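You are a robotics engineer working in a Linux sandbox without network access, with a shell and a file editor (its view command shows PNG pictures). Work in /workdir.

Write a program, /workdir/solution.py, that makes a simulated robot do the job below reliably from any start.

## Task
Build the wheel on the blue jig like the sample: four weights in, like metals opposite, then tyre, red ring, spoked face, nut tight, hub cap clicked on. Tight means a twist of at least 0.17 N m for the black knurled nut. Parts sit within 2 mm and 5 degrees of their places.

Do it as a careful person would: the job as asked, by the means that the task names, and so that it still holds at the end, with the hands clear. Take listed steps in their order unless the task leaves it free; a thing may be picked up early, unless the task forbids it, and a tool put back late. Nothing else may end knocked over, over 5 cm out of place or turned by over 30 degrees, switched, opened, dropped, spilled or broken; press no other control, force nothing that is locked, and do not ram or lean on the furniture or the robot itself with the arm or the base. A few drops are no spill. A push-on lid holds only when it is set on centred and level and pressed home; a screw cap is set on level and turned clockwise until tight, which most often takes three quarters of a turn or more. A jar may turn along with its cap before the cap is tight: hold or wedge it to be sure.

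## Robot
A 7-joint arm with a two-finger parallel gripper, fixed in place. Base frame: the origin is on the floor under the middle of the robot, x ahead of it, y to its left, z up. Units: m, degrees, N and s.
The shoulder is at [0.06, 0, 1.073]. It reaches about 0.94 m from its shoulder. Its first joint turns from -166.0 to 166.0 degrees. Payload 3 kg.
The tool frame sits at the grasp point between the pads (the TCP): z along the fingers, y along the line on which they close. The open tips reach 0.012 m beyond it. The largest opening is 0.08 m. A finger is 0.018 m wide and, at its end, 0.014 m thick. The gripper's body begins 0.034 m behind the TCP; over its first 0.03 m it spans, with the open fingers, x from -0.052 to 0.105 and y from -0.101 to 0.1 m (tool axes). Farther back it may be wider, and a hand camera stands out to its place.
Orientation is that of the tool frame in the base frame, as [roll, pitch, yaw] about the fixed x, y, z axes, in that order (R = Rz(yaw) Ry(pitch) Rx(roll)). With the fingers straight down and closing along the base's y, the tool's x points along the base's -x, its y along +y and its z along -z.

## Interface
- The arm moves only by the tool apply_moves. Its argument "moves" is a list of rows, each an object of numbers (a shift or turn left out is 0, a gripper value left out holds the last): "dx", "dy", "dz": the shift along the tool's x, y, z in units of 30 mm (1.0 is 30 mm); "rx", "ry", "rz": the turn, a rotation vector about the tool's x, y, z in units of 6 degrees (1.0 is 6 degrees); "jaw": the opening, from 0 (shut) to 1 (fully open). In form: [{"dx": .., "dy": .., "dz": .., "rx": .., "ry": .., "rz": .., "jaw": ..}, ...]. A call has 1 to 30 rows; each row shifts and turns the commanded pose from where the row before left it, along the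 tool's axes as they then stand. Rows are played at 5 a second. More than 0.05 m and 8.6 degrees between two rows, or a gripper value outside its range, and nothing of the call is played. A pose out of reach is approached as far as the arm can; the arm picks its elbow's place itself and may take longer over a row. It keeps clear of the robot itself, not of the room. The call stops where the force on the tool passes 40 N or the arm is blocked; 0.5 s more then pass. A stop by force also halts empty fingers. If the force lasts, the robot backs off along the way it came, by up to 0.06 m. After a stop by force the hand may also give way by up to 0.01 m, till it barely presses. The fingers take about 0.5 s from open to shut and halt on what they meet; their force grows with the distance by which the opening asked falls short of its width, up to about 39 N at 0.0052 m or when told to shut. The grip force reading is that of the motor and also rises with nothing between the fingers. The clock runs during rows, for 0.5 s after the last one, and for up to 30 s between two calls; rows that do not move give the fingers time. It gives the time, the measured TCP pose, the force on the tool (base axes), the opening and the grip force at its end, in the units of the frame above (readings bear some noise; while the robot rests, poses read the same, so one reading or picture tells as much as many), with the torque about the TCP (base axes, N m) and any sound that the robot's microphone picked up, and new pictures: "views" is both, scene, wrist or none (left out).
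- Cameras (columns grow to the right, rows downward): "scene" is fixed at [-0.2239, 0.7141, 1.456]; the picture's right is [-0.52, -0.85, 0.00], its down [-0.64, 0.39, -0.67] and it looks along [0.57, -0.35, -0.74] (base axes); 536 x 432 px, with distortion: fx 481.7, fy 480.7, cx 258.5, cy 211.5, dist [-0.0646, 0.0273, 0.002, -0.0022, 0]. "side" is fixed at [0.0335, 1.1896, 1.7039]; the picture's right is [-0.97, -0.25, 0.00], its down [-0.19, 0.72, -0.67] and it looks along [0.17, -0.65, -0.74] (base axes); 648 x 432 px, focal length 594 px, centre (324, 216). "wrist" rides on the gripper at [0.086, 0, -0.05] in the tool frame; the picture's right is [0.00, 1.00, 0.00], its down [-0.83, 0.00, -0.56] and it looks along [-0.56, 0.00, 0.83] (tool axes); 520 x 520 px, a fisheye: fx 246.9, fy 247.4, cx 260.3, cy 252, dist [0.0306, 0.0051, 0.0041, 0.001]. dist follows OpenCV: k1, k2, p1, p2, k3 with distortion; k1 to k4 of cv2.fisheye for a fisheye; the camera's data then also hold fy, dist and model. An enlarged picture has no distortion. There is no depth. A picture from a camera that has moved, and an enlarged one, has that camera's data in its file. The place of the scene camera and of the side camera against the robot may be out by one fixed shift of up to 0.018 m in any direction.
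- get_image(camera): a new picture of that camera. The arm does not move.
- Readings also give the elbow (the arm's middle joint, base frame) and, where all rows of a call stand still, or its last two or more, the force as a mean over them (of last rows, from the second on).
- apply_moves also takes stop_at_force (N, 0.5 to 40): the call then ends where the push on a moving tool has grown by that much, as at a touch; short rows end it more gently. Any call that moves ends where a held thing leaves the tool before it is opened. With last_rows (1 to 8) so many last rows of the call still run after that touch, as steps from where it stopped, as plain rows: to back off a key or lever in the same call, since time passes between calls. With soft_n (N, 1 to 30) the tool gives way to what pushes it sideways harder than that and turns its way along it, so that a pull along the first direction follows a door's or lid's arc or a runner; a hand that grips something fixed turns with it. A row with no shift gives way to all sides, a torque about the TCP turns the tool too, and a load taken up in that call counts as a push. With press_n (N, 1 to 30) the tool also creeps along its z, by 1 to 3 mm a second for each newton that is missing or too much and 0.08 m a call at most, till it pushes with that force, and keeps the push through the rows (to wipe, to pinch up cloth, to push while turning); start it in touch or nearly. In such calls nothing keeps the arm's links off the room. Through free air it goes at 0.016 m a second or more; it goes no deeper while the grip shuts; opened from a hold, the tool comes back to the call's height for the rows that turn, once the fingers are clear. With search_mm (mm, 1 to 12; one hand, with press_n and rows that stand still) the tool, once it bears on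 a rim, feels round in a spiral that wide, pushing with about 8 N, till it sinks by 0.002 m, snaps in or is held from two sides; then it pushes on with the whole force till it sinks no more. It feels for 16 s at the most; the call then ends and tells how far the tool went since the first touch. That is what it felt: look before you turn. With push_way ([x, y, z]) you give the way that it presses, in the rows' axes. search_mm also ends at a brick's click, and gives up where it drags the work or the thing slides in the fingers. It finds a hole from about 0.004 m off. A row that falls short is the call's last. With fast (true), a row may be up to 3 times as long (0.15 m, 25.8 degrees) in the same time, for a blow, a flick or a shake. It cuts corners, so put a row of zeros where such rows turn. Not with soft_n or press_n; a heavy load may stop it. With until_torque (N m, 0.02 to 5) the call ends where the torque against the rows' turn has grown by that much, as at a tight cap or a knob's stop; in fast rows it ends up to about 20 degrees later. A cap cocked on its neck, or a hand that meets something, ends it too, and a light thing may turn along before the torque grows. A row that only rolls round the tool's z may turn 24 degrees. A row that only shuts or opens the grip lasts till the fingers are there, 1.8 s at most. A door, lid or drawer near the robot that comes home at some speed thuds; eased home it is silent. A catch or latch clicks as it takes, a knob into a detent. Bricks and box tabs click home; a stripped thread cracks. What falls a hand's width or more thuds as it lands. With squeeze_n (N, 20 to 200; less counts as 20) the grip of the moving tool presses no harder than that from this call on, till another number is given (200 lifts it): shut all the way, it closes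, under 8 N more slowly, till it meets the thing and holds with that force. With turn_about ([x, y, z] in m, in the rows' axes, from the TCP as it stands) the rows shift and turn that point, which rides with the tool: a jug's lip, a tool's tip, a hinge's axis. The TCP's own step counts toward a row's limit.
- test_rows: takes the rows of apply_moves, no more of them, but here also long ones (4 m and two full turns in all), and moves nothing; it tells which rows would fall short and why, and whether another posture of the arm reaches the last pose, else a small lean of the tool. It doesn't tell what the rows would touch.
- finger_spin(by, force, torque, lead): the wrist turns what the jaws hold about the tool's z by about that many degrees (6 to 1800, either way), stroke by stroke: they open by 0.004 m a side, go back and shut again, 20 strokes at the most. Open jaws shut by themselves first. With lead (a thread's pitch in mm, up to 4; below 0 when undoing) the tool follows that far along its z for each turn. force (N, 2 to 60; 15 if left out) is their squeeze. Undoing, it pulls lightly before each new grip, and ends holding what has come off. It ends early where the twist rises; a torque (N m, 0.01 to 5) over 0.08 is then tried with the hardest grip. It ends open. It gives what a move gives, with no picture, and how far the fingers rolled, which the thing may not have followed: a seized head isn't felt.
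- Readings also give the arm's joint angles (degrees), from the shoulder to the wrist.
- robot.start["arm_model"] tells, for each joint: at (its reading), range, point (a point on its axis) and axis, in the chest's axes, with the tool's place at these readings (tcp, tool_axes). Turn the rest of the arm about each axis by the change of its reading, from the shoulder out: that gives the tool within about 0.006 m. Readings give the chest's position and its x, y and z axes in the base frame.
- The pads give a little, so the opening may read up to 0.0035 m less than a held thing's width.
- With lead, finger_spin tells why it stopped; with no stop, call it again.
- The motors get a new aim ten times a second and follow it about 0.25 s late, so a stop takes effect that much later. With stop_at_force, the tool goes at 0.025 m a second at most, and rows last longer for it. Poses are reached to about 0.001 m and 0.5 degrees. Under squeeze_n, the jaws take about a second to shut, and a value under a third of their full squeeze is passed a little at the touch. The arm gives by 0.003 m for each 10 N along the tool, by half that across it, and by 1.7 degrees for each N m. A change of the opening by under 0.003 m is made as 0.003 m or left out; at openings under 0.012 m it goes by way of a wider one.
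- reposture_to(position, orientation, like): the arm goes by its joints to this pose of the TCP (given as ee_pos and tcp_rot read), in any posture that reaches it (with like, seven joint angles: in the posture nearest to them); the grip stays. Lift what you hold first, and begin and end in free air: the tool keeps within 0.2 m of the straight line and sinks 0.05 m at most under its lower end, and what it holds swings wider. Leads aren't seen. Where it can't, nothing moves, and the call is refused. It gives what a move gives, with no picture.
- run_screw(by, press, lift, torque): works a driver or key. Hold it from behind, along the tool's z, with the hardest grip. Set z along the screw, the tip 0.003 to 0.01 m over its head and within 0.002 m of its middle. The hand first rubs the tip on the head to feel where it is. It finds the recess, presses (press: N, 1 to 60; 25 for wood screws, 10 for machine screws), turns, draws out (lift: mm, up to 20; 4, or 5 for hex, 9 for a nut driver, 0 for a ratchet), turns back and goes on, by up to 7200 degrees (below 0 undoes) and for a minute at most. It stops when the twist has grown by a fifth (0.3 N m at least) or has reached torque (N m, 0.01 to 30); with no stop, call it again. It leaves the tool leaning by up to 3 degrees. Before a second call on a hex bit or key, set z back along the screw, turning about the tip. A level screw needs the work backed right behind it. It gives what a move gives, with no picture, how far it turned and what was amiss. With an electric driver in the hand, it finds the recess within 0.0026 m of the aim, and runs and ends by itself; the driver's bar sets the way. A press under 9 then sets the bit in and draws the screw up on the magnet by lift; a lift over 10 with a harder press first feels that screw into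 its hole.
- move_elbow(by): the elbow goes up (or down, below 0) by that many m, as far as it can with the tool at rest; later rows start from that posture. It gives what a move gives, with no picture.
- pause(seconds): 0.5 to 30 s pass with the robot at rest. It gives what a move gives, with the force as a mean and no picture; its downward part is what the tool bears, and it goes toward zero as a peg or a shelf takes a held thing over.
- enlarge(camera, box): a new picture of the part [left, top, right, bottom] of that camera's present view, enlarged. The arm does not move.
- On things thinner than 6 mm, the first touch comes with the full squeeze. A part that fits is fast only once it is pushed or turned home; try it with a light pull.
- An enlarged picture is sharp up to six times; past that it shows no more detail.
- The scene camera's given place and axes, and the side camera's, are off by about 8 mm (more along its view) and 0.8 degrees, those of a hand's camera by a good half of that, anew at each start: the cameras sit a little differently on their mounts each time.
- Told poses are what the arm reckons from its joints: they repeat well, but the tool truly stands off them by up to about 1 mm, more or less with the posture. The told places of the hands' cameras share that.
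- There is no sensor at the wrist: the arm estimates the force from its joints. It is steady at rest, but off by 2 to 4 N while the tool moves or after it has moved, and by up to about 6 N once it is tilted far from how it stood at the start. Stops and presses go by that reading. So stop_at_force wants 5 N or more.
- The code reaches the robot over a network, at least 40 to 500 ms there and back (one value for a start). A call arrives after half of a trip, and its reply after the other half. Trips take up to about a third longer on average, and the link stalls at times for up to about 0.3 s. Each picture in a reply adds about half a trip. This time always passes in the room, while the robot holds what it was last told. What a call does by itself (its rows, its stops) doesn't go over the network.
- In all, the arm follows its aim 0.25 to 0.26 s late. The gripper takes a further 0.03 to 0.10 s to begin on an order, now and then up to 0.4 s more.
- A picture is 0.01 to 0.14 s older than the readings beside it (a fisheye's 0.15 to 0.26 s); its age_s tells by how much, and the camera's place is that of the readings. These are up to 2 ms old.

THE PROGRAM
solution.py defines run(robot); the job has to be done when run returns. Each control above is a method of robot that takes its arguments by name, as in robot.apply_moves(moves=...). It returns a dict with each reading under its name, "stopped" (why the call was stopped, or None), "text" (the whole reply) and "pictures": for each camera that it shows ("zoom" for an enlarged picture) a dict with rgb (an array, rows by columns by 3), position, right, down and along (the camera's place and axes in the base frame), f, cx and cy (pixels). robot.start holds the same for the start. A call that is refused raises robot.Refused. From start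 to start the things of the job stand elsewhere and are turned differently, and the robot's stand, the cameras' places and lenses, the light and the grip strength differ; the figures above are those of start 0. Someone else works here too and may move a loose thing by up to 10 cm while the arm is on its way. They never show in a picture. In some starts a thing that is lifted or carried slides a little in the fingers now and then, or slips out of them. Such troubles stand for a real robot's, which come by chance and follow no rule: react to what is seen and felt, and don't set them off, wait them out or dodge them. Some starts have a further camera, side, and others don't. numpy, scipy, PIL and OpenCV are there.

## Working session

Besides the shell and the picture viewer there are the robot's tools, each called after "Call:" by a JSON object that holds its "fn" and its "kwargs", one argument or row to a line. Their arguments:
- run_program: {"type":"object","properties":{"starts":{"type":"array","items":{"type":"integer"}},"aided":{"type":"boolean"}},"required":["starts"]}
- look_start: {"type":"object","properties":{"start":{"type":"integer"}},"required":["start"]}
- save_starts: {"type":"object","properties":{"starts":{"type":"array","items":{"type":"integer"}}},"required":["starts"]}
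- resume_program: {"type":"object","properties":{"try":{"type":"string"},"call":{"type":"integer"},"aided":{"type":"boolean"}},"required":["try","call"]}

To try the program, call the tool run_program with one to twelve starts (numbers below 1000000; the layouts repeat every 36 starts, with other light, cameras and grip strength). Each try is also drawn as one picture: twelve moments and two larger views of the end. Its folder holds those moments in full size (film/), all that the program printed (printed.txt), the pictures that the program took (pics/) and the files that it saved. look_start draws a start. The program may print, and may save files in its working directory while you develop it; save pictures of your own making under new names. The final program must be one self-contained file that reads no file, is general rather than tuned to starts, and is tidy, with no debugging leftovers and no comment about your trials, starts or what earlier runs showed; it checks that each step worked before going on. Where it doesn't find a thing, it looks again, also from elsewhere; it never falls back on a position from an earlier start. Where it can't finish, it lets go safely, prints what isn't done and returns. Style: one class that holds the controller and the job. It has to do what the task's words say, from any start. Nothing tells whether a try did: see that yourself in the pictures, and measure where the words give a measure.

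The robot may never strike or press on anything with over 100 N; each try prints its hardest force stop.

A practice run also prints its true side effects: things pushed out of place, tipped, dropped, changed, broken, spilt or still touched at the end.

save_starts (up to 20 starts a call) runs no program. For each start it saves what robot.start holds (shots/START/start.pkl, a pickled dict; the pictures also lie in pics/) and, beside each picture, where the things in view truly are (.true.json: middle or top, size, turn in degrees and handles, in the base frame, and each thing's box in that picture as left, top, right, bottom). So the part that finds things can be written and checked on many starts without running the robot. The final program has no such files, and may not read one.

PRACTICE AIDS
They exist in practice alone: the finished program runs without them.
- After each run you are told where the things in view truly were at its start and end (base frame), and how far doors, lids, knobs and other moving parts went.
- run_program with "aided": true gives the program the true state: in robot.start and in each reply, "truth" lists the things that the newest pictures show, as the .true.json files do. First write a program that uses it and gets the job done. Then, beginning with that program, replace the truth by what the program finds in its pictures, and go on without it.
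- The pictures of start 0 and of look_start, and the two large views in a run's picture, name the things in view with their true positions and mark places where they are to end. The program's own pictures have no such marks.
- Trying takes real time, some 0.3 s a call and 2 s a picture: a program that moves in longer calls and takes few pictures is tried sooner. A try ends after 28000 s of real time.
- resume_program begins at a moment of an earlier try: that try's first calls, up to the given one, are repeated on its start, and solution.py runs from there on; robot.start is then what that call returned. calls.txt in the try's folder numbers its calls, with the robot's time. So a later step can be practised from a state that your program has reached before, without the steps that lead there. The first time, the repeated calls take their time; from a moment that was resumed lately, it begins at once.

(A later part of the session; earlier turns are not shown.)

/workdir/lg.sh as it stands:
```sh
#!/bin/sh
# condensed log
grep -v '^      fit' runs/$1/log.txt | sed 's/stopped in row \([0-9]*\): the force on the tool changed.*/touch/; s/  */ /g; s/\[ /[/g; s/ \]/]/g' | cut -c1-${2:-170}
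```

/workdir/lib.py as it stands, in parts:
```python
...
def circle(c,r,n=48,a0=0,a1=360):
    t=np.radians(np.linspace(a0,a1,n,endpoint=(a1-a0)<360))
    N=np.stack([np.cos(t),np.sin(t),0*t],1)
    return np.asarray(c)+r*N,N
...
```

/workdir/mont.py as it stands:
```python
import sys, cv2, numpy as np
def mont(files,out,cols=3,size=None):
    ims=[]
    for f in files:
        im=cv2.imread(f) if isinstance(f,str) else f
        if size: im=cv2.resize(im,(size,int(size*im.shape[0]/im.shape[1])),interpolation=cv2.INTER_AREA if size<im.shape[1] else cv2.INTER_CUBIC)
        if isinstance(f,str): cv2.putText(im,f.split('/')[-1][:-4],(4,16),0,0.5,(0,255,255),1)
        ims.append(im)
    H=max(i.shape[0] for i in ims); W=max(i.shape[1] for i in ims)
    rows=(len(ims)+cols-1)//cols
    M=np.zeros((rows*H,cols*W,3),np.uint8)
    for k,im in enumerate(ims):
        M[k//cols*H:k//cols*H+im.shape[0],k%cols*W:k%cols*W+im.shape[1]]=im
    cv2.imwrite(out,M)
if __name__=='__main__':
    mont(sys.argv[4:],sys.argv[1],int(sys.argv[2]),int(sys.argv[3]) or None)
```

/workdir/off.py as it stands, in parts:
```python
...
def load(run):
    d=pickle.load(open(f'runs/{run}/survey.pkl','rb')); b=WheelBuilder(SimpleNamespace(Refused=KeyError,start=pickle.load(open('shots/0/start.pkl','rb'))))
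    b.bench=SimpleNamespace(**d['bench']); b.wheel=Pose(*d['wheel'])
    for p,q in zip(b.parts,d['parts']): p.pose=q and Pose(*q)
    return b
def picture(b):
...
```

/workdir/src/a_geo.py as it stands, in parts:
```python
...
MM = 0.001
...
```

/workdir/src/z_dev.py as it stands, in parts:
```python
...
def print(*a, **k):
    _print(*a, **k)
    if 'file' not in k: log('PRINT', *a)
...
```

Call:
{"fn": "run_program", "kwargs": {
  "starts": [2022,2034,3006,3017,3028,3039,3050,3061,3072,3083,3094,3105],
  "aided": true
}}

```text
start 2022: the program ran to its end; ended at 530 s after 343 calls; force stops 0; side effects: none; picture: runs/075_start2022/film.png
truly, at the start (base frame, m): brass wheel weight middle [0.043, 0.732, 0.763], turned 5.0 degrees; brass wheel weight middle [0.201, 0.483, 0.763], turned -30.0 degrees; steel wheel weight middle [0.227, 0.681, 0.756], turned -176.0 degrees; steel wheel weight middle [0.259, 0.489, 0.763], turned 69.0 degrees; knobbly crawler tyre middle [0.274, 0.568, 0.768], turned 2.0 degrees; red bead ring middle [0.083, 0.65, 0.754], turned -140.0 degrees; spoked wheel face middle [0.173, 0.558, 0.754], turned -16.0 degrees; black knurled nut middle [0.168, 0.803, 0.757], turned 101.0 degrees; yellow hub cap middle [0.511, 0.552, 0.755], turned -109.0 degrees; grey rim barrel middle [0.395, 0.67, 0.799], turned 0.0 degrees; wooden weight block middle [0.25, 0.722, 0.756], turned -3.0 degrees
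truly, at the end (base frame, m): brass wheel weight middle [0.379, 0.67, 0.794], turned -22.0 degrees; brass wheel weight middle [0.41, 0.67, 0.794], turned -33.0 degrees; steel wheel weight middle [0.394, 0.654, 0.794], turned -132.0 degrees; steel wheel weight middle [0.395, 0.686, 0.794], turned -43.0 degrees; knobbly crawler tyre middle [0.395, 0.67, 0.794], turned -5.0 degrees; red bead ring middle [0.396, 0.67, 0.812], turned -167.0 degrees; spoked wheel face middle [0.395, 0.67, 0.816], turned -37.0 degrees; black knurled nut middle [0.395, 0.67, 0.827], turned -6.0 degrees; yellow hub cap middle [0.395, 0.67, 0.836], turned -99.0 degrees; grey rim barrel middle [0.395, 0.67, 0.799], turned 0.0 degrees; wooden weight block middle [0.25, 0.722, 0.756], turned -3.0 degrees; sample sign middle [0.56, 0.625, 0.763], turned 0.0 degrees; finished sample wheel middle [0.56, 0.72, 0.788], turned 0.0 degrees; steel parts dish middle [0.28, 0.835, 0.771], turned 0.0 degrees; parts scale tare button middle [0.555, 0.834, 0.769], slid to -0.0 (shut 0.0, open 0.002); parts scale middle [0.5, 0.92, 0.759], turned 0.0 degrees
truly, parts that move: brake knob turns from -120 (shut) to 120 (open) degrees: -0 at the start, -0 to -0 on the way, -0 at the end; throttle rate knob turns from -120 (shut) to 120 (open) degrees: -0 at the start, -0 to -0 on the way, -0 at the end; parts scale tare button slides from 0 (shut) to 2 (open) mm: -0 at the start, -0 to -0 on the way, -0 at the end
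The wheel is built.

start 2034: the program ran to its end; ended at 512 s after 351 calls; force stops 0; side effects: none; picture: runs/075_start2034/film.png
truly, at the start (base frame, m): brass wheel weight middle [0.301, 0.6, 0.763], turned -98.0 degrees; brass wheel weight middle [0.23, 0.584, 0.763], turned -145.0 degrees; steel wheel weight middle [0.283, 0.688, 0.763], turned 117.0 degrees; steel wheel weight middle [0.308, 0.658, 0.767], turned 0.0 degrees; knobbly crawler tyre middle [0.286, 0.486, 0.768], turned 35.0 degrees; red bead ring middle [0.008, 0.587, 0.754], turned -65.0 degrees; spoked wheel face middle [0.111, 0.615, 0.754], turned 52.0 degrees; black knurled nut middle [0.123, 0.535, 0.757], turned 113.0 degrees; yellow hub cap middle [0.477, 0.601, 0.755], turned 78.0 degrees; grey rim barrel middle [0.395, 0.62, 0.799], turned 0.0 degrees; sample sign middle [0.56, 0.575, 0.763], turned 0.0 degrees
truly, at the end (base frame, m): brass wheel weight middle [0.411, 0.62, 0.794], turned -89.0 degrees; brass wheel weight middle [0.379, 0.62, 0.794], turned -160.0 degrees; steel wheel weight middle [0.395, 0.604, 0.794], turned -59.0 degrees; steel wheel weight middle [0.395, 0.636, 0.794], turned -48.0 degrees; knobbly crawler tyre middle [0.395, 0.62, 0.794], turned 33.0 degrees; red bead ring middle [0.396, 0.619, 0.812], turned -102.0 degrees; spoked wheel face middle [0.396, 0.62, 0.816], turned 29.0 degrees; black knurled nut middle [0.395, 0.62, 0.827], turned 30.0 degrees; yellow hub cap middle [0.395, 0.62, 0.836], turned -122.0 degrees; grey rim barrel middle [0.395, 0.62, 0.799], turned 0.0 degrees; wooden weight block middle [0.257, 0.658, 0.756], turned 0.0 degrees; sample sign middle [0.56, 0.575, 0.763], turned 0.0 degrees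; finished sample wheel middle [0.56, 0.67, 0.788], turned 0.0 degrees; steel parts dish middle [0.28, 0.785, 0.771], turned 0.0 degrees; parts scale tare button middle [0.555, 0.784, 0.769], slid to -0.0 (shut 0.0, open 0.002); parts scale middle [0.5, 0.87, 0.759], turned 0.0 degrees
truly, parts that move: steering rate knob turns from -120 (shut) to 120 (open) degrees: -0 at the start, -0 to -0 on the way, -0 at the end; brake knob turns from -120 (shut) to 120 (open) degrees: -0 at the start, -0 to -0 on the way, -0 at the end; top amber parts case right latch turns from 0 (shut) to 90 (open) degrees: -0 at the start, -0 to -0 on the way, -0 at the end; middle amber parts case right latch turns from 0 (shut) to 90 (open) degrees: -0 at the start, -0 to -0 on the way, -0 at the end; parts scale tare button slides from 0 (shut) to 2 (open) mm: -0 at the start, -0 to -0 on the way, -0 at the end
Trying again: the hand met something beside the steel weight
Trying again: the hand met something beside the steel weight
Trying again: the hand met something beside the steel weight
The wheel is built.

start 3006: the program ran to its end; ended at 634 s after 366 calls; force stops 0; side effects: none; picture: runs/075_start3006/film.png
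truly, at the start (base frame, m): brass wheel weight middle [0.301, 0.6, 0.763], turned -98.0 degrees; brass wheel weight middle [0.23, 0.584, 0.763], turned -145.0 degrees; steel wheel weight middle [0.283, 0.688, 0.763], turned 117.0 degrees; steel wheel weight middle [0.308, 0.658, 0.767], turned 0.0 degrees; knobbly crawler tyre middle [0.286, 0.486, 0.768], turned 35.0 degrees; red bead ring middle [0.008, 0.587, 0.754], turned -65.0 degrees; spoked wheel face middle [0.111, 0.615, 0.754], turned 52.0 degrees; black knurled nut middle [0.123, 0.535, 0.757], turned 113.0 degrees; yellow hub cap middle [0.477, 0.601, 0.755], turned 78.0 degrees; grey rim barrel middle [0.395, 0.62, 0.799], turned 0.0 degrees; wooden weight block middle [0.257, 0.658, 0.756], turned 0.0 degrees
truly, at the end (base frame, m): brass wheel weight middle [0.411, 0.62, 0.794], turned -81.0 degrees; brass wheel weight middle [0.379, 0.621, 0.794], turned -163.0 degrees; steel wheel weight middle [0.395, 0.604, 0.794], turned 117.0 degrees; steel wheel weight middle [0.396, 0.636, 0.794], turned -42.0 degrees; knobbly crawler tyre middle [0.396, 0.62, 0.794], turned 34.0 degrees; red bead ring middle [0.396, 0.62, 0.812], turned -99.0 degrees; spoked wheel face middle [0.396, 0.62, 0.816], turned 22.0 degrees; black knurled nut middle [0.395, 0.62, 0.827], turned 30.0 degrees; yellow hub cap middle [0.395, 0.62, 0.836], turned -132.0 degrees; grey rim barrel middle [0.395, 0.62, 0.799], turned -1.0 degrees; wooden weight block middle [0.257, 0.658, 0.756], turned 0.0 degrees; sample sign middle [0.56, 0.575, 0.763], turned 0.0 degrees; finished sample wheel middle [0.56, 0.67, 0.788], turned 0.0 degrees; steel parts dish middle [0.279, 0.785, 0.771], turned 1.0 degrees; parts scale tare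 button middle [0.555, 0.784, 0.769], slid to -0.0 (shut 0.0, open 0.002); parts scale middle [0.5, 0.87, 0.759], turned 0.0 degrees
truly, parts that move: brake knob turns from -120 (shut) to 120 (open) degrees: -0 at the start, -0 to -0 on the way, -0 at the end; top amber parts case right latch turns from 0 (shut) to 90 (open) degrees: -0 at the start, -0 to -0 on the way, -0 at the end; middle amber parts case right latch turns from 0 (shut) to 90 (open) degrees: -0 at the start, -0 to -0 on the way, -0 at the end; parts scale tare button slides from 0 (shut) to 2 (open) mm: -0 at the start, -0 to -0 on the way, -0 at the end
Trying again: the hand met something beside the steel weight
Trying again: the hand met something beside the steel weight
Trying again: the fingers didn't close on the hub cap
The wheel is built.

start 3017: the program ran to its end; ended at 589 s after 324 calls; force stops 0; side effects: none; picture: runs/075_start3017/film.png
truly, at the start (base frame, m): brass wheel weight middle [0.565, 0.26, 0.763], turned -171.0 degrees; brass wheel weight middle [0.618, 0.32, 0.763], turned 58.0 degrees; steel wheel weight middle [0.557, 0.125, 0.763], turned -132.0 degrees; steel wheel weight middle [0.642, 0.265, 0.763], turned 95.0 degrees; knobbly crawler tyre middle [0.608, 0.051, 0.768], turned -14.0 degrees; red bead ring middle [0.606, 0.214, 0.754], turned -56.0 degrees; spoked wheel face middle [0.498, 0.291, 0.754], turned 179.0 degrees; black knurled nut middle [0.686, 0.175, 0.757], turned 34.0 degrees; yellow hub cap middle [0.538, 0.177, 0.755], turned 28.0 degrees; grey rim barrel middle [0.788, 0.088, 0.799], turned -45.0 degrees; wooden weight block middle [0.718, 0.213, 0.756], turned -45.0 degrees
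truly, at the end (base frame, m): brass wheel weight middle [0.777, 0.1, 0.794], turned 177.0 degrees; brass wheel weight middle [0.8, 0.078, 0.794], turned 72.0 degrees; steel wheel weight middle [0.8, 0.1, 0.794], turned 140.0 degrees; steel wheel weight middle [0.777, 0.078, 0.794], turned 3.0 degrees; knobbly crawler tyre middle [0.788, 0.088, 0.794], turned 0.0 degrees; red bead ring middle [0.788, 0.088, 0.812], turned -75.0 degrees; spoked wheel face middle [0.788, 0.089, 0.816], turned 150.0 degrees; black knurled nut middle [0.788, 0.089, 0.827], turned -7.0 degrees; yellow hub cap middle [0.788, 0.089, 0.836], turned 10.0 degrees; grey rim barrel middle [0.788, 0.089, 0.799], turned -45.0 degrees; wooden weight block middle [0.718, 0.213, 0.756], turned -45.0 degrees; sample sign middle [0.873, -0.06, 0.763], turned -45.0 degrees; finished sample wheel middle [0.94, 0.007, 0.788], turned -45.0 degrees; steel parts dish middle [0.824, 0.286, 0.771], turned -45.0 degrees; parts scale tare button middle [1.018, 0.091, 0.769], slid to -0.0 (shut 0.0, open 0.002); fresh cell middle [0.671, 0.39, 0.759], turned -45.0 degrees
truly, parts that move: brake knob turns from -120 (shut) to 120 (open) degrees: -0 at the start, -0 to -0 on the way, -0 at the end; throttle rate knob turns from -120 (shut) to 120 (open) degrees: -0 at the start, -0 to -0 on the way, -0 at the end; top amber parts case right latch turns from 0 (shut) to 90 (open) degrees: -0 at the start, -0 to -0 on the way, -0 at the end; middle amber parts case right latch turns from 0 (shut) to 90 (open) degrees: -0 at the start, -0 to -0 on the way, -0 at the end; parts scale tare button slides from 0 (shut) to 2 (open) mm: -0 at the start, -0 to -0 on the way, -0 at the end
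Trying again: the tyre is no longer where it was
The wheel is built.

start 3028: the program ran to its end; ended at 439 s after 304 calls; force stops 0; side effects: none; picture: runs/075_start3028/film.png
truly, at the start (base frame, m): brass wheel weight middle [0.075, 0.557, 0.763], turned 88.0 degrees; brass wheel weight middle [0.074, 0.677, 0.763], turned 148.0 degrees; steel wheel weight middle [0.09, 0.636, 0.763], turned -91.0 degrees; steel wheel weight middle [0.162, 0.665, 0.763], turned -160.0 degrees; knobbly crawler tyre middle [0.282, 0.552, 0.768], turned -35.0 degrees; red bead ring middle [0.111, 0.495, 0.754], turned -74.0 degrees; spoked wheel face middle [0.163, 0.608, 0.754], turned 0.0 degrees; black knurled nut middle [0.392, 0.463, 0.757], turned -76.0 degrees; yellow hub cap middle [0.393, 0.724, 0.755], turned -176.0 degrees
truly, at the end (base frame, m): brass wheel weight middle [0.411, 0.62, 0.794], turned 62.0 degrees; brass wheel weight middle [0.378, 0.62, 0.794], turned 104.0 degrees; steel wheel weight middle [0.394, 0.604, 0.794], turned 146.0 degrees; steel wheel weight middle [0.394, 0.636, 0.794], turned 93.0 degrees; knobbly crawler tyre middle [0.394, 0.62, 0.794], turned -46.0 degrees; red bead ring middle [0.394, 0.62, 0.812], turned -98.0 degrees; spoked wheel face middle [0.394, 0.62, 0.816], turned -17.0 degrees; black knurled nut middle [0.395, 0.62, 0.827], turned -146.0 degrees; yellow hub cap middle [0.395, 0.62, 0.836], turned -120.0 degrees; grey rim barrel middle [0.395, 0.62, 0.799], turned 0.0 degrees; wooden weight block middle [0.257, 0.658, 0.756], turned 0.0 degrees; sample sign middle [0.56, 0.575, 0.763], turned 0.0 degrees; finished sample wheel middle [0.56, 0.67, 0.788], turned 0.0 degrees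; steel parts dish middle [0.28, 0.785, 0.771], turned 0.0 degrees; parts scale tare button middle [0.555, 0.784, 0.769], slid to -0.0 (shut 0.0, open 0.002); parts scale middle [0.5, 0.87, 0.759], turned 0.0 degrees
truly, parts that move: brake knob turns from -120 (shut) to 120 (open) degrees: -0 at the start, -0 to -0 on the way, -0 at the end; top amber parts case right latch turns from 0 (shut) to 90 (open) degrees: -0 at the start, -0 to -0 on the way, -0 at the end; middle amber parts case right latch turns from 0 (shut) to 90 (open) degrees: -0 at the start, -0 to -0 on the way, -0 at the end; parts scale tare button slides from 0 (shut) to 2 (open) mm: -0 at the start, -0 to -0 on the way, -0 at the end
The wheel is built.

start 3039: the program ran to its end; ended at 494 s after 319 calls; force stops 0; side effects: none; picture: runs/075_start3039/film.png
truly, at the start (base frame, m): brass wheel weight middle [0.146, 0.585, 0.763], turned 89.0 degrees; brass wheel weight middle [0.138, 0.677, 0.763], turned -11.0 degrees; steel wheel weight middle [0.266, 0.507, 0.763], turned 3.0 degrees; steel wheel weight middle [0.309, 0.503, 0.763], turned 68.0 degrees; knobbly crawler tyre middle [0.303, 0.608, 0.768], turned 179.0 degrees; red bead ring middle [0.096, 0.532, 0.754], turned -96.0 degrees; spoked wheel face middle [0.213, 0.658, 0.754], turned 0.0 degrees; black knurled nut middle [0.22, 0.53, 0.757], turned 21.0 degrees; yellow hub cap middle [0.528, 0.587, 0.755], turned 25.0 degrees
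truly, at the end (base frame, m): brass wheel weight middle [0.461, 0.669, 0.794], turned 80.0 degrees; brass wheel weight middle [0.43, 0.67, 0.794], turned -25.0 degrees; steel wheel weight middle [0.445, 0.654, 0.794], turned -93.0 degrees; steel wheel weight middle [0.446, 0.686, 0.794], turned -35.0 degrees; knobbly crawler tyre middle [0.445, 0.669, 0.794], turned 174.0 degrees; red bead ring middle [0.446, 0.669, 0.812], turned -122.0 degrees; spoked wheel face middle [0.445, 0.669, 0.816], turned -10.0 degrees; black knurled nut middle [0.445, 0.67, 0.827], turned -48.0 degrees; yellow hub cap middle [0.445, 0.67, 0.836], turned 33.0 degrees; grey rim barrel middle [0.445, 0.67, 0.799], turned 0.0 degrees; wooden weight block middle [0.307, 0.708, 0.756], turned 0.0 degrees; sample sign middle [0.61, 0.625, 0.763], turned 0.0 degrees; finished sample wheel middle [0.61, 0.72, 0.788], turned 0.0 degrees; steel parts dish middle [0.33, 0.835, 0.771], turned 0.0 degrees; parts scale tare button middle [0.605, 0.834, 0.769], slid to -0.0 (shut 0.0, open 0.002); parts scale middle [0.55, 0.92, 0.759], turned 0.0 degrees
truly, parts that move: brake knob turns from -120 (shut) to 120 (open) degrees: -0 at the start, -0 to -0 on the way, -0 at the end; throttle rate knob turns from -120 (shut) to 120 (open) degrees: -0 at the start, -0 to -0 on the way, -0 at the end; steering rate knob turns from -120 (shut) to 120 (open) degrees: -0 at the start, -0 to -0 on the way, -0 at the end; parts scale tare button slides from 0 (shut) to 2 (open) mm: -0 at the start, -0 to -0 on the way, -0 at the end
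The wheel is built.

start 3050: the program ran to its end; ended at 728 s after 397 calls; force stops 0; side effects: none; picture: runs/075_start3050/film.png
truly, at the start (base frame, m): brass wheel weight middle [0.176, 0.633, 0.763], turned -76.0 degrees; brass wheel weight middle [0.308, 0.839, 0.763], turned -169.0 degrees; steel wheel weight middle [0.23, 0.684, 0.763], turned 44.0 degrees; steel wheel weight middle [0.275, 0.629, 0.763], turned -176.0 degrees; knobbly crawler tyre middle [0.308, 0.711, 0.768], turned 177.0 degrees; red bead ring middle [0.168, 0.777, 0.754], turned -108.0 degrees; spoked wheel face middle [0.332, 0.606, 0.754], turned 138.0 degrees; black knurled nut middle [0.065, 0.73, 0.757], turned 141.0 degrees; yellow hub cap middle [0.209, 0.644, 0.755], turned 7.0 degrees
truly, at the end (base frame, m): brass wheel weight middle [0.462, 0.77, 0.794], turned -72.0 degrees; brass wheel weight middle [0.429, 0.77, 0.794], turned 155.0 degrees; steel wheel weight middle [0.445, 0.786, 0.794], turned 46.0 degrees; steel wheel weight middle [0.446, 0.754, 0.794], turned -116.0 degrees; knobbly crawler tyre middle [0.446, 0.77, 0.794], turned -172.0 degrees; red bead ring middle [0.446, 0.77, 0.812], turned -92.0 degrees; spoked wheel face middle [0.446, 0.77, 0.816], turned 175.0 degrees; black knurled nut middle [0.445, 0.77, 0.827], turned 90.0 degrees; yellow hub cap middle [0.445, 0.77, 0.836], turned 33.0 degrees; grey rim barrel middle [0.445, 0.77, 0.799], turned 1.0 degrees; wooden weight block middle [0.307, 0.808, 0.756], turned 0.0 degrees; sample sign middle [0.61, 0.725, 0.763], turned 0.0 degrees; finished sample wheel middle [0.61, 0.82, 0.788], turned 0.0 degrees; steel parts dish middle [0.33, 0.935, 0.771], turned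 0.0 degrees; parts scale tare button middle [0.605, 0.934, 0.769], slid to -0.0 (shut 0.0, open 0.002); parts scale middle [0.55, 1.02, 0.759], turned 0.0 degrees
truly, parts that move: brake knob turns from -120 (shut) to 120 (open) degrees: -0 at the start, -0 to -0 on the way, -0 at the end; steering rate knob turns from -120 (shut) to 120 (open) degrees: -0 at the start, -0 to -0 on the way, -0 at the end; throttle rate knob turns from -120 (shut) to 120 (open) degrees: -0 at the start, -0 to -0 on the way, -0 at the end; steering trim knob turns from -120 (shut) to 120 (open) degrees: -0 at the start, -0 to -0 on the way, -0 at the end; throttle trim knob turns from -120 (shut) to 120 (open) degrees: -0 at the start, -0 to -0 on the way, -0 at the end; parts scale tare button slides from 0 (shut) to 2 (open) mm: -0 at the start, -0 to -0 on the way, -0 at the end
The wheel is built.

start 3061: the program ran to its end; ended at 610 s after 328 calls; force stops 0; side effects: none; picture: runs/075_start3061/film.png
truly, at the start (base frame, m): brass wheel weight middle [0.227, 0.646, 0.763], turned 71.0 degrees; brass wheel weight middle [0.299, 0.497, 0.763], turned -95.0 degrees; steel wheel weight middle [0.225, 0.506, 0.763], turned 137.0 degrees; steel wheel weight middle [0.245, 0.738, 0.763], turned -11.0 degrees; knobbly crawler tyre middle [0.385, 0.615, 0.768], turned -80.0 degrees; red bead ring middle [0.216, 0.569, 0.754], turned -8.0 degrees; spoked wheel face middle [0.178, 0.675, 0.754], turned -1.0 degrees; black knurled nut middle [0.359, 0.506, 0.757], turned -37.0 degrees; yellow hub cap middle [0.514, 0.504, 0.755], turned -160.0 degrees; brake knob middle [-0.124, 0.816, 0.909], turned to -0.0 degrees (shut -120.0, open 120.0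); steering rate knob middle [-0.143, 0.828, 0.919], turned to -0.0 degrees (shut -120.0, open 120.0); steering trim knob middle [-0.162, 0.839, 0.929], turned to -0.0 degrees (shut -120.0, open 120.0); throttle rate knob middle [-0.133, 0.844, 0.919], turned to -0.0 degrees (shut -120.0, open 120.0); throttle trim knob middle [-0.153, 0.856, 0.929], turned to -0.0 degrees (shut -120.0, open 120.0); bind button middle [-0.195, 0.845, 0.899], slid to -0.0 (shut 0.0, open 0.002); transmitter middle [-0.17, 0.855, 0.846], turned -31.0 degrees
truly, at the end (base frame, m): brass wheel weight middle [0.48, 0.67, 0.794], turned 57.0 degrees; brass wheel weight middle [0.511, 0.67, 0.794], turned -99.0 degrees; steel wheel weight middle [0.495, 0.654, 0.794], turned 44.0 degrees; steel wheel weight middle [0.496, 0.686, 0.794], turned -102.0 degrees; knobbly crawler tyre middle [0.496, 0.669, 0.794], turned -89.0 degrees; red bead ring middle [0.496, 0.669, 0.812], turned -127.0 degrees; spoked wheel face middle [0.496, 0.67, 0.816], turned -43.0 degrees; black knurled nut middle [0.495, 0.67, 0.827], turned -130.0 degrees; yellow hub cap middle [0.495, 0.67, 0.836], turned 113.0 degrees; grey rim barrel middle [0.495, 0.67, 0.799], turned 0.0 degrees; wooden weight block middle [0.357, 0.708, 0.756], turned 0.0 degrees; sample sign middle [0.66, 0.625, 0.763], turned 0.0 degrees; finished sample wheel middle [0.66, 0.72, 0.788], turned 0.0 degrees; steel parts dish middle [0.38, 0.835, 0.771], turned 0.0 degrees; parts scale tare button middle [0.655, 0.834, 0.769], slid to -0.0 (shut 0.0, open 0.002); parts scale middle [0.6, 0.92, 0.759], turned 0.0 degrees
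truly, parts that move: brake knob turns from -120 (shut) to 120 (open) degrees: -0 at the start, -0 to -0 on the way, -0 at the end; steering rate knob turns from -120 (shut) to 120 (open) degrees: -0 at the start, -0 to -0 on the way, -0 at the end; steering trim knob turns from -120 (shut) to 120 (open) degrees: -0 at the start, -0 to -0 on the way, -0 at the end; throttle rate knob turns from -120 (shut) to 120 (open) degrees: -0 at the start, -0 to -0 on the way, -0 at the end; throttle trim knob turns from -120 (shut) to 120 (open) degrees: -0 at the start, -0 to -0 on the way, -0 at the end; bind button slides from 0 (shut) to 2 (open) mm: -0 at the start, -0 to -0 on the way, -0 at the end; parts scale tare button slides from 0 (shut) to 2 (open) mm: -0 at the start, -0 to -0 on the way, -0 at the end
Trying again: the red ring slipped out of the fingers
The wheel is built.

start 3072: the program ran to its end; ended at 521 s after 322 calls; force stops 0; side effects: none; picture: runs/075_start3072/film.png
truly, at the start (base frame, m): brass wheel weight middle [0.262, 0.41, 0.763], turned 54.0 degrees; brass wheel weight middle [0.135, 0.408, 0.763], turned -114.0 degrees; steel wheel weight middle [0.274, 0.608, 0.767], turned 0.0 degrees; steel wheel weight middle [0.208, 0.639, 0.763], turned -12.0 degrees; knobbly crawler tyre middle [0.285, 0.509, 0.768], turned 16.0 degrees; red bead ring middle [0.12, 0.599, 0.754], turned -59.0 degrees; spoked wheel face middle [0.068, 0.468, 0.754], turned 18.0 degrees; black knurled nut middle [0.492, 0.465, 0.757], turned -114.0 degrees; yellow hub cap middle [0.483, 0.595, 0.755], turned 5.0 degrees
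truly, at the end (base frame, m): brass wheel weight middle [0.412, 0.57, 0.794], turned 49.0 degrees; brass wheel weight middle [0.379, 0.57, 0.794], turned -132.0 degrees; steel wheel weight middle [0.395, 0.586, 0.794], turned -134.0 degrees; steel wheel weight middle [0.395, 0.554, 0.794], turned 165.0 degrees; knobbly crawler tyre middle [0.395, 0.57, 0.794], turned 5.0 degrees; red bead ring middle [0.396, 0.57, 0.812], turned -81.0 degrees; spoked wheel face middle [0.396, 0.57, 0.816], turned -14.0 degrees; black knurled nut middle [0.395, 0.57, 0.827], turned -178.0 degrees; yellow hub cap middle [0.395, 0.57, 0.836], turned 144.0 degrees; grey rim barrel middle [0.395, 0.57, 0.799], turned 1.0 degrees; wooden weight block middle [0.257, 0.607, 0.756], turned 0.0 degrees; sample sign middle [0.56, 0.525, 0.763], turned 0.0 degrees; finished sample wheel middle [0.56, 0.62, 0.788], turned 0.0 degrees; steel parts dish middle [0.28, 0.735, 0.771], turned 0.0 degrees; parts scale tare button middle [0.555, 0.734, 0.769], slid to -0.0 (shut 0.0, open 0.002); parts scale middle [0.5, 0.82, 0.759], turned 0.0 degrees
truly, parts that move: top amber parts case right latch turns from 0 (shut) to 90 (open) degrees: -0 at the start, -0 to -0 on the way, -0 at the end; middle amber parts case right latch turns from 0 (shut) to 90 (open) degrees: -0 at the start, -0 to -0 on the way, -0 at the end; parts scale tare button slides from 0 (shut) to 2 (open) mm: -0 at the start, -0 to -0 on the way, -0 at the end
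Trying again: the hub cap is no longer where it was
The wheel is built.

start 3083: the program ran to its end; ended at 528 s after 320 calls; force stops 0; side effects: none; picture: runs/075_start3083/film.png
truly, at the start (base frame, m): brass wheel weight middle [0.128, 0.605, 0.763], turned 108.0 degrees; brass wheel weight middle [0.298, 0.664, 0.763], turned -63.0 degrees; steel wheel weight middle [0.332, 0.512, 0.763], turned 73.0 degrees; steel wheel weight middle [0.299, 0.49, 0.763], turned 143.0 degrees; knobbly crawler tyre middle [0.317, 0.585, 0.768], turned 0.0 degrees; red bead ring middle [0.161, 0.493, 0.754], turned 180.0 degrees; spoked wheel face middle [0.214, 0.586, 0.754], turned 0.0 degrees; black knurled nut middle [0.454, 0.583, 0.757], turned 172.0 degrees; yellow hub cap middle [0.421, 0.507, 0.755], turned 154.0 degrees
truly, at the end (base frame, m): brass wheel weight middle [0.429, 0.67, 0.794], turned 91.0 degrees; brass wheel weight middle [0.461, 0.67, 0.794], turned -110.0 degrees; steel wheel weight middle [0.445, 0.686, 0.794], turned -62.0 degrees; steel wheel weight middle [0.445, 0.654, 0.794], turned 48.0 degrees; knobbly crawler tyre middle [0.445, 0.67, 0.794], turned -9.0 degrees; red bead ring middle [0.446, 0.67, 0.812], turned 157.0 degrees; spoked wheel face middle [0.445, 0.67, 0.816], turned -19.0 degrees; black knurled nut middle [0.445, 0.67, 0.827], turned 55.0 degrees; yellow hub cap middle [0.445, 0.67, 0.836], turned 159.0 degrees; grey rim barrel middle [0.445, 0.67, 0.799], turned -1.0 degrees; wooden weight block middle [0.307, 0.708, 0.756], turned 0.0 degrees; sample sign middle [0.61, 0.625, 0.763], turned 0.0 degrees; finished sample wheel middle [0.61, 0.72, 0.788], turned 0.0 degrees; steel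 parts dish middle [0.33, 0.835, 0.771], turned 0.0 degrees; parts scale tare button middle [0.605, 0.834, 0.769], slid to -0.0 (shut 0.0, open 0.002); parts scale middle [0.55, 0.92, 0.759], turned 0.0 degrees
truly, parts that move: brake knob turns from -120 (shut) to 120 (open) degrees: -0 at the start, -0 to -0 on the way, -0 at the end; parts scale tare button slides from 0 (shut) to 2 (open) mm: -0 at the start, -0 to -0 on the way, -0 at the end
The wheel is built.

start 3094: the program ran to its end; ended at 496 s after 323 calls; force stops 0; side effects: none; picture: runs/075_start3094/film.png
truly, at the start (base frame, m): brass wheel weight middle [0.441, 0.614, 0.763], turned 143.0 degrees; brass wheel weight middle [0.34, 0.575, 0.763], turned -106.0 degrees; steel wheel weight middle [0.406, 0.594, 0.763], turned -96.0 degrees; steel wheel weight middle [0.32, 0.529, 0.763], turned 167.0 degrees; knobbly crawler tyre middle [0.393, 0.472, 0.768], turned -1.0 degrees; red bead ring middle [0.231, 0.551, 0.754], turned -121.0 degrees; spoked wheel face middle [0.273, 0.668, 0.754], turned -91.0 degrees; black knurled nut middle [0.636, 0.585, 0.757], turned -140.0 degrees; yellow hub cap middle [0.524, 0.463, 0.755], turned -70.0 degrees
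truly, at the end (base frame, m): brass wheel weight middle [0.561, 0.62, 0.794], turned 139.0 degrees; brass wheel weight middle [0.529, 0.62, 0.794], turned -109.0 degrees; steel wheel weight middle [0.544, 0.636, 0.794], turned 172.0 degrees; steel wheel weight middle [0.545, 0.604, 0.794], turned 78.0 degrees; knobbly crawler tyre middle [0.545, 0.621, 0.794], turned 0.0 degrees; red bead ring middle [0.544, 0.621, 0.812], turned -145.0 degrees; spoked wheel face middle [0.544, 0.621, 0.816], turned -92.0 degrees; black knurled nut middle [0.545, 0.62, 0.827], turned 18.0 degrees; yellow hub cap middle [0.545, 0.62, 0.836], turned -65.0 degrees; grey rim barrel middle [0.545, 0.62, 0.799], turned 1.0 degrees; wooden weight block middle [0.407, 0.658, 0.756], turned 0.0 degrees; sample sign middle [0.71, 0.575, 0.763], turned 0.0 degrees; finished sample wheel middle [0.71, 0.67, 0.788], turned 0.0 degrees; steel parts dish middle [0.43, 0.785, 0.771], turned 0.0 degrees; parts scale tare button middle [0.705, 0.784, 0.769], slid to -0.0 (shut 0.0, open 0.002); fresh cell middle [0.248, 0.75, 0.759], turned 0.0 degrees
truly, parts that move: brake knob turns from -120 (shut) to 120 (open) degrees: -0 at the start, -0 to -0 on the way, -0 at the end; top amber parts case right latch turns from 0 (shut) to 90 (open) degrees: -0 at the start, -0 to -0 on the way, -0 at the end; middle amber parts case right latch turns from 0 (shut) to 90 (open) degrees: -0 at the start, -0 to -0 on the way, -0 at the end; parts scale tare button slides from 0 (shut) to 2 (open) mm: -0 at the start, -0 to -0 on the way, -0 at the end
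Trying again: the spoked face slipped out of the fingers
The wheel is built.

start 3105: the program ran to its end; ended at 451 s after 316 calls; force stops 0; side effects: none; picture: runs/075_start3105/film.png
truly, at the start (base frame, m): brass wheel weight middle [0.288, 0.684, 0.763], turned 67.0 degrees; brass wheel weight middle [0.14, 0.593, 0.763], turned -170.0 degrees; steel wheel weight middle [0.199, 0.542, 0.763], turned 127.0 degrees; steel wheel weight middle [0.264, 0.655, 0.763], turned 100.0 degrees; knobbly crawler tyre middle [0.281, 0.568, 0.768], turned -2.0 degrees; red bead ring middle [0.014, 0.59, 0.754], turned -39.0 degrees; spoked wheel face middle [0.135, 0.669, 0.754], turned 22.0 degrees; black knurled nut middle [0.485, 0.616, 0.757], turned 148.0 degrees; yellow hub cap middle [0.368, 0.502, 0.755], turned 4.0 degrees
truly, at the end (base frame, m): brass wheel weight middle [0.41, 0.67, 0.794], turned 12.0 degrees; brass wheel weight middle [0.378, 0.67, 0.794], turned 164.0 degrees; steel wheel weight middle [0.394, 0.654, 0.794], turned 19.0 degrees; steel wheel weight middle [0.395, 0.686, 0.794], turned -4.0 degrees; knobbly crawler tyre middle [0.394, 0.67, 0.794], turned -6.0 degrees; red bead ring middle [0.394, 0.67, 0.812], turned -73.0 degrees; spoked wheel face middle [0.394, 0.67, 0.816], turned 1.0 degrees; black knurled nut middle [0.395, 0.67, 0.827], turned 75.0 degrees; yellow hub cap middle [0.395, 0.67, 0.836], turned 1.0 degrees; grey rim barrel middle [0.395, 0.67, 0.799], turned 0.0 degrees; wooden weight block middle [0.257, 0.708, 0.756], turned 0.0 degrees; sample sign middle [0.56, 0.625, 0.763], turned 0.0 degrees; finished sample wheel middle [0.56, 0.72, 0.788], turned 0.0 degrees; steel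 parts dish middle [0.28, 0.835, 0.771], turned 0.0 degrees; parts scale tare button middle [0.555, 0.834, 0.769], slid to -0.0 (shut 0.0, open 0.002); parts scale middle [0.5, 0.92, 0.759], turned 0.0 degrees
truly, parts that move: brake knob turns from -120 (shut) to 120 (open) degrees: -0 at the start, -0 to -0 on the way, -0 at the end; throttle rate knob turns from -120 (shut) to 120 (open) degrees: -0 at the start, -0 to -0 on the way, -0 at the end; parts scale tare button slides from 0 (shut) to 2 (open) mm: -0 at the start, -0 to -0 on the way, -0 at the end
Trying again: the hub cap is no longer where it was
The wheel is built.
```

```bash
cd /workdir; for s in 2034 3006; do echo == $s; sh lg.sh 075_start$s 200 | awk '/fit_part steel/{p=1} /fit_part tyre/{p=0} p'; done; grep -l "met something beside the steel" runs/0[5-7]*/printed.txt; cat off.py
```

```text
== 2034
154s c119 > fit_part steel
 plan steel -> cost 2 w 12 held 10.1 lean 0>0 roll 0 sw 248>208 tilt 0>0
 sight steel 8 -> [308.6 657.2 753.8] t0 0.6247
FOUND steel [0. -0.3 0.] t0.5 f49 TRUE [-0.2 17.1 28.1] t0 err [0.4 -1.3 -0.1]
177s c139 > fit_part steel
 plan steel -> cost 5 w 12 held 9.4 lean 17>17 roll 0 sw 341>209 tilt 0>0
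 sight steel 8 -> [282.8 687.8 750.] t0 0.6807
 c142 {} at [284. 690.7 801.5] F [0.7, -0.4, 3.1] T [-0.03, 0.18, 0.09] w 0.0209 0.0 touch
 c143 {'stop_at_force': 10} at [284. 689.8 800.3] F [-0.5, -0.2, 5.6] T [0.11, 0.25, -0.01] w 0.021 0.0 touch
PRINT Trying again: the hand met something beside the steel weight
188s c146 > fit_part steel
188s c146 > search 
 sight steel 14 -> [283.6 687.7 750.] t0 0.8312
 sight steel 14 -> [283.2 687.6 750.] t0 0.8879
FOUND steel [-111.9 84.7 -30.9] t0.0 f52 TRUE [-112.2 69.1 -2.9] t0 err [0.2 -0.4 0.]
 plan steel -> cost 6 w 12 held 10.1 lean 0>0 roll 0 sw 255>209 tilt 0>0
 sight steel 8 -> [283. 687.8 750.] t0 0.8197
 c155 {} at [287.3 685.3 785.7] F [0.5, -0.8, 2.3] T [0.05, -0.01, 0.16] w 0.0209 0.1 touch
 c156 {'stop_at_force': 10} at [287.2 684.6 784.1] F [0.9, -1.8, 2.5] T [0.06, 0.01, 0.07] w 0.0209 0.0 touch
PRINT Trying again: the hand met something beside the steel weight
208s c159 > fit_part steel
208s c159 > search 
 sight steel 14 -> [283.3 687.3 750.] t0 0.8208
 sight steel 14 -> [283. 687.8 750.] t0 0.8939
FOUND steel [-112.1 84.9 -30.9] t0.0 f55 TRUE [-112.2 69.1 -2.9] t0 err [-0. -0.2 0.]
 plan steel -> cost 15 w 12 held 4.9 lean 17>17 roll 0 sw 276>215 tilt 0>0
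 sight steel 8 -> [283. 687.8 750.] t0 0.854
 c168 {} at [287. 686.2 789.3] F [0.7, -1.3, 2.7] T [0.15, 0.01, 0.15] w 0.0203 0.1 touch
 c169 {'stop_at_force': 10} at [287.1 686.7 789.3] F [0.2, -2.3, 2.8] T [0.19, -0.08, 0.13] w 0.0202 0.1 touch
PRINT Trying again: the hand met something beside the steel weight
229s c172 > fit_part steel
229s c172 > search 
 sight steel 14 -> [283.7 687.7 750.] t0 0.8134
 sight steel 14 -> [283.3 687.5 750.] t0 0.8986
FOUND steel [-111.8 84.5 -30.9] t0.0 f58 TRUE [-112.2 69.1 -2.9] t0 err [0.3 -0.5 0.]
 plan steel -> cost 16 w 12 held 10.1 lean 0>0 roll 0 sw 373>209 tilt 0>0
 sight steel 8 -> [283.3 688. 750.] t0 0.5586
FOUND steel [0.3 -0.5 -0.] t0.7 f68 TRUE [-0.5 -15. 28.1] t0 err [0.6 -1.3 -0.1]
== 3006
186s c119 > fit_part steel
 plan steel -> cost 2 w 12 held 10.1 lean 0>0 roll 0 sw 245>208 tilt 0>0
 sight steel 8 -> [309. 657.5 753.8] t0 0.6741
FOUND steel [-0. -0.2 -0.1] t0.2 f49 TRUE [-1.3 16.1 28.3] t0 err [1.3 -0.4 -0.3]
214s c139 > fit_part steel
 plan steel -> cost 6 w 12 held 10.1 lean 0>0 roll 0 sw 330>209 tilt 0>0
 sight steel 8 -> [284.1 688. 750.] t0 0.8008
 c142 {} at [287.6 690.4 804.1] F [0.1, -0.3, 0.7] T [-0.22, -0.05, 0.31] w 0.0208 0.0 touch
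 c143 {'stop_at_force': 10} at [287.4 690.6 804.] F [-0.5, -1.4, 2.2] T [-0.09, 0.08, 0.39] w 0.0208 0.1 touch
PRINT Trying again: the hand met something beside the steel weight
227s c146 > fit_part steel
227s c146 > search 
 sight steel 14 -> [283.9 688. 750.] t0 0.8406
 sight steel 14 -> [283.7 687.9 750.] t0 0.9027
FOUND steel [-112.6 84. -30.7] t0.0 f52 TRUE [-113.3 68.1 -2.7] t0 err [0.7 -0.1 0.]
 plan steel -> cost 6 w 12 held 10.1 lean 0>0 roll 0 sw 265>209 tilt 0>0
 sight steel 8 -> [284. 687.7 750.] t0 0.8201
 c155 {} at [288.6 686.6 804.] F [-0.4, 0.3, 0.6] T [-0.15, -0.06, 0.27] w 0.0211 0.0 touch
 c156 {'stop_at_force': 10} at [288.8 686.2 803.7] F [0.9, -1.4, 3.7] T [0.06, 0.1, 0.34] w 0.0208 0.1 touch
PRINT Trying again: the hand met something beside the steel weight
250s c159 > fit_part steel
250s c159 > search 
 sight steel 14 -> [283.8 687.6 750.] t0 0.8384
 sight steel 14 -> [283.8 687.9 750.] t0 0.9035
FOUND steel [-112.5 84. -30.7] t0.0 f55 TRUE [-113.3 68.1 -2.7] t0 err [0.8 -0.1 0.]
 plan steel -> cost 8 w 12 held 10.1 lean 0>0 roll 0 sw 205>209 tilt 0>0
 sight steel 8 -> [283.8 687.8 750.] t0 0.781
FOUND steel [0.3 0.1 -0.] t0.1 f63 TRUE [-1. -15.6 28.3] t0 err [1. -0.3 -0.3]
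runs/055_start162/printed.txt
runs/067_start198/printed.txt
runs/074_start2034/printed.txt
runs/075_start2034/printed.txt
runs/075_start3006/printed.txt
import glob, pickle, sys
exec(''.join(open('src/'+f+'.py').read() for f in ('a_geo','b_vis','c_map','d_plan','e_job')))
from mont import mont
np.set_printoptions(precision=1, suppress=True, linewidth=200)
def loadf(f):
    d=pickle.load(open(f,'rb')); pic=dict(d['pic'],rgb=cv2.imdecode(d['pic']['rgb'],1)); v=View(pic,*d['cam'])
    tool=Pose(*d['tool']); return d,v,(lambda p: is_finger(tool,d['opening'],p))
def sightings(run):
    out=[]
    for i in range(5):
        try: d,v,scr=loadf(f'runs/{run}/f{i:03d}.pkl')
        except FileNotFoundError: break
        if d['q']>0.5 and abs(d['group'][0][0]-BARREL.height)<1e-6: out.append((v,Pose(*d['pose'])))
    return out
def errs_of(run):
    errs=[]
    for l in open(f'runs/{run}/log.txt'):
        if l.startswith('FOUND') and 'err' in l:
            e=np.array([float(x) for x in l.split('err [')[1].split(']')[0].split()])
            if np.abs(e).max()<5: errs.append(e)
    return np.array(errs)
def load(run):
    d=pickle.load(open(f'runs/{run}/survey.pkl','rb')); b=WheelBuilder(SimpleNamespace(Refused=KeyError,start=pickle.load(open('shots/0/start.pkl','rb'))))
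    b.bench=SimpleNamespace(**d['bench']); b.wheel=Pose(*d['wheel'])
    for p,q in zip(b.parts,d['parts']): p.pose=q and Pose(*q)
    return b
def picture(b):
    h=b.bench.heights; im=np.zeros(h.shape+(3,),np.uint8)+60
    cols={16:(0,200,0),24:(0,200,200),34:(0,140,255),46:(0,0,255),60:(200,0,200),80:(255,0,0),110:(255,200,0),160:(255,255,255)}
    for k,c in cols.items(): im[np.abs(h/MM-k)<0.5]=c
    im[(b.bench.elbow_room==0)&(h==0)]=20
    im=cv2.resize(im,None,fx=3,fy=3,interpolation=cv2.INTER_NEAREST); o=b.bench.grid[0,0,:2]
    for x,y,r,t in b.posts()[:-1]: cv2.circle(im,tuple(np.int32((np.array([x,y])-o)/MM)),int(r/MM),(255,255,255),1)
    cv2.circle(im,tuple(np.int32((SHOULDER[:2]-o)/MM)),890,(150,150,150),1)
    c=np.int32((b.wheel.at[:2]-o)/MM); im=cv2.copyMakeBorder(im,600,600,600,600,0)
    return im[c[1]+600-300:c[1]+600+300,c[0]+600-450:c[0]+600+250][::-1].copy()
def show(x):
    if not x: return 'None'
    a = compose(x.start, x.grip.pose); g = compose(x.goal, x.grip.pose)
    return f'cost {x.cost:.0f} (grip {x.grip.cost:.0f}) w {x.grip.width:.0f} lean {yaw_and_lean(a.axes)[1]:.0f}>{yaw_and_lean(g.axes)[1]:.0f} sw {swing(a):.0f}>{swing(g):.0f} tilt {tilt(x.start):.0f}>{tilt(x.goal):.0f} to {x.goal.at[:2]/MM}'
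```

View /workdir/runs/075_start2034/film.png

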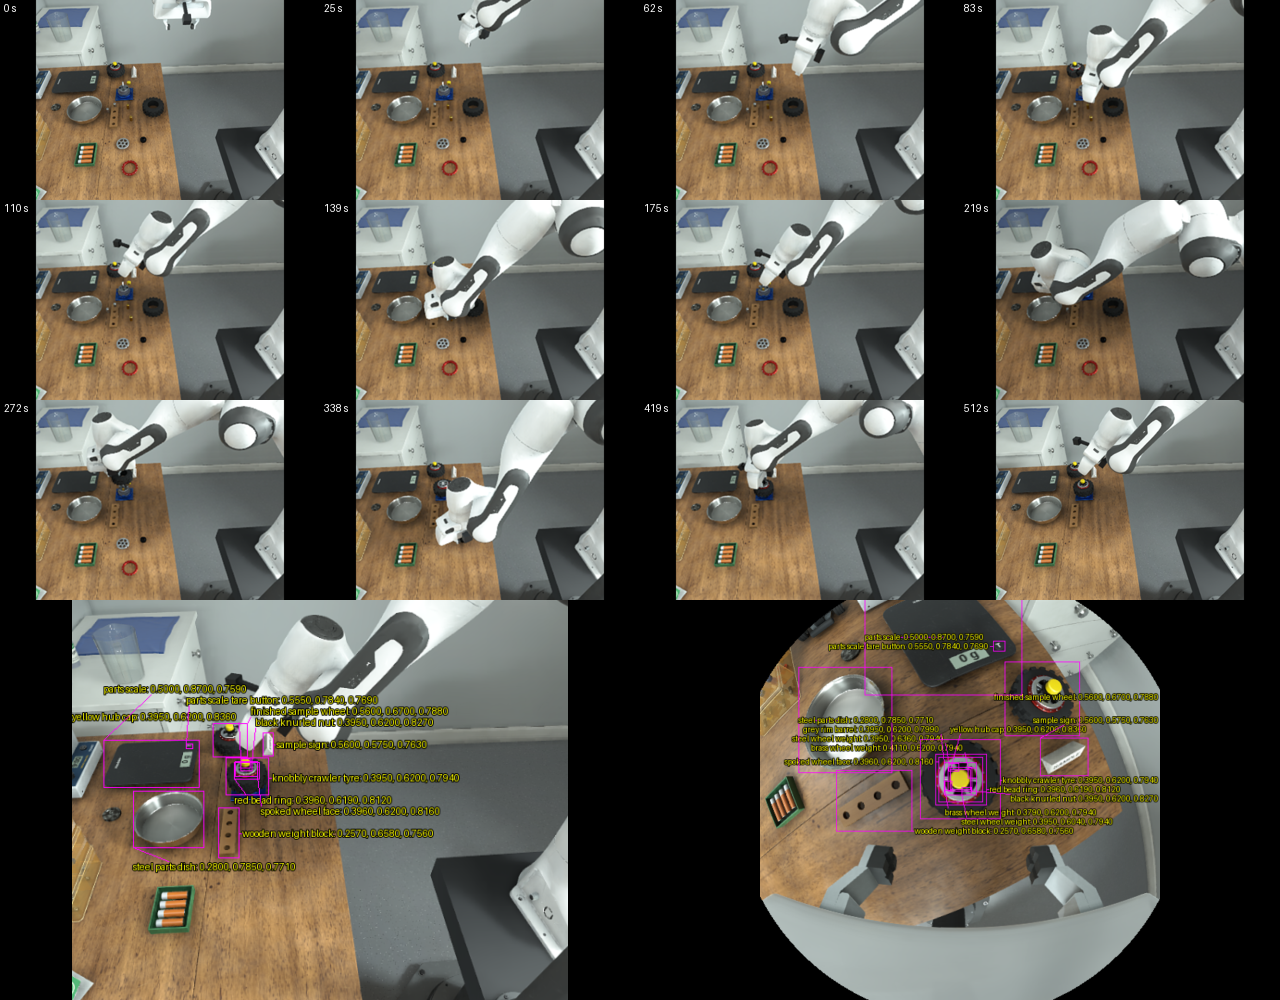

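```bash
cd /workdir && cat > t62.py <<'E'
exec(open('off.py').read())
ims=[]
for r in ('075_start2034','075_start3006','067_start198'):
    b=load(r); im=picture(b)
    # true dish
    c=(int(450+280-b.wheel.at[0]/MM), int(300-(785-b.wheel.at[1]/MM)))
    for rad in (70,75,80): cv2.circle(im,c,rad,(255,255,0),1)
    ims.append(im[40:400,180:560])
mont(ims,'m.png',3,None)
E
python3 t62.py; python3 - <<'E'
import json,glob
for f in sorted(glob.glob('/workdir/shots/18/pics/*.true.json'))[:3]:
    for t in json.load(open(f)):
        if 'dish' in t['name'] or 'block' in t['name']: print(t)
E
```

```text
Traceback (most recent call last):
  File "<stdin>", line 4, in <module>
TypeError: string indices must be integers, not 'str'
```

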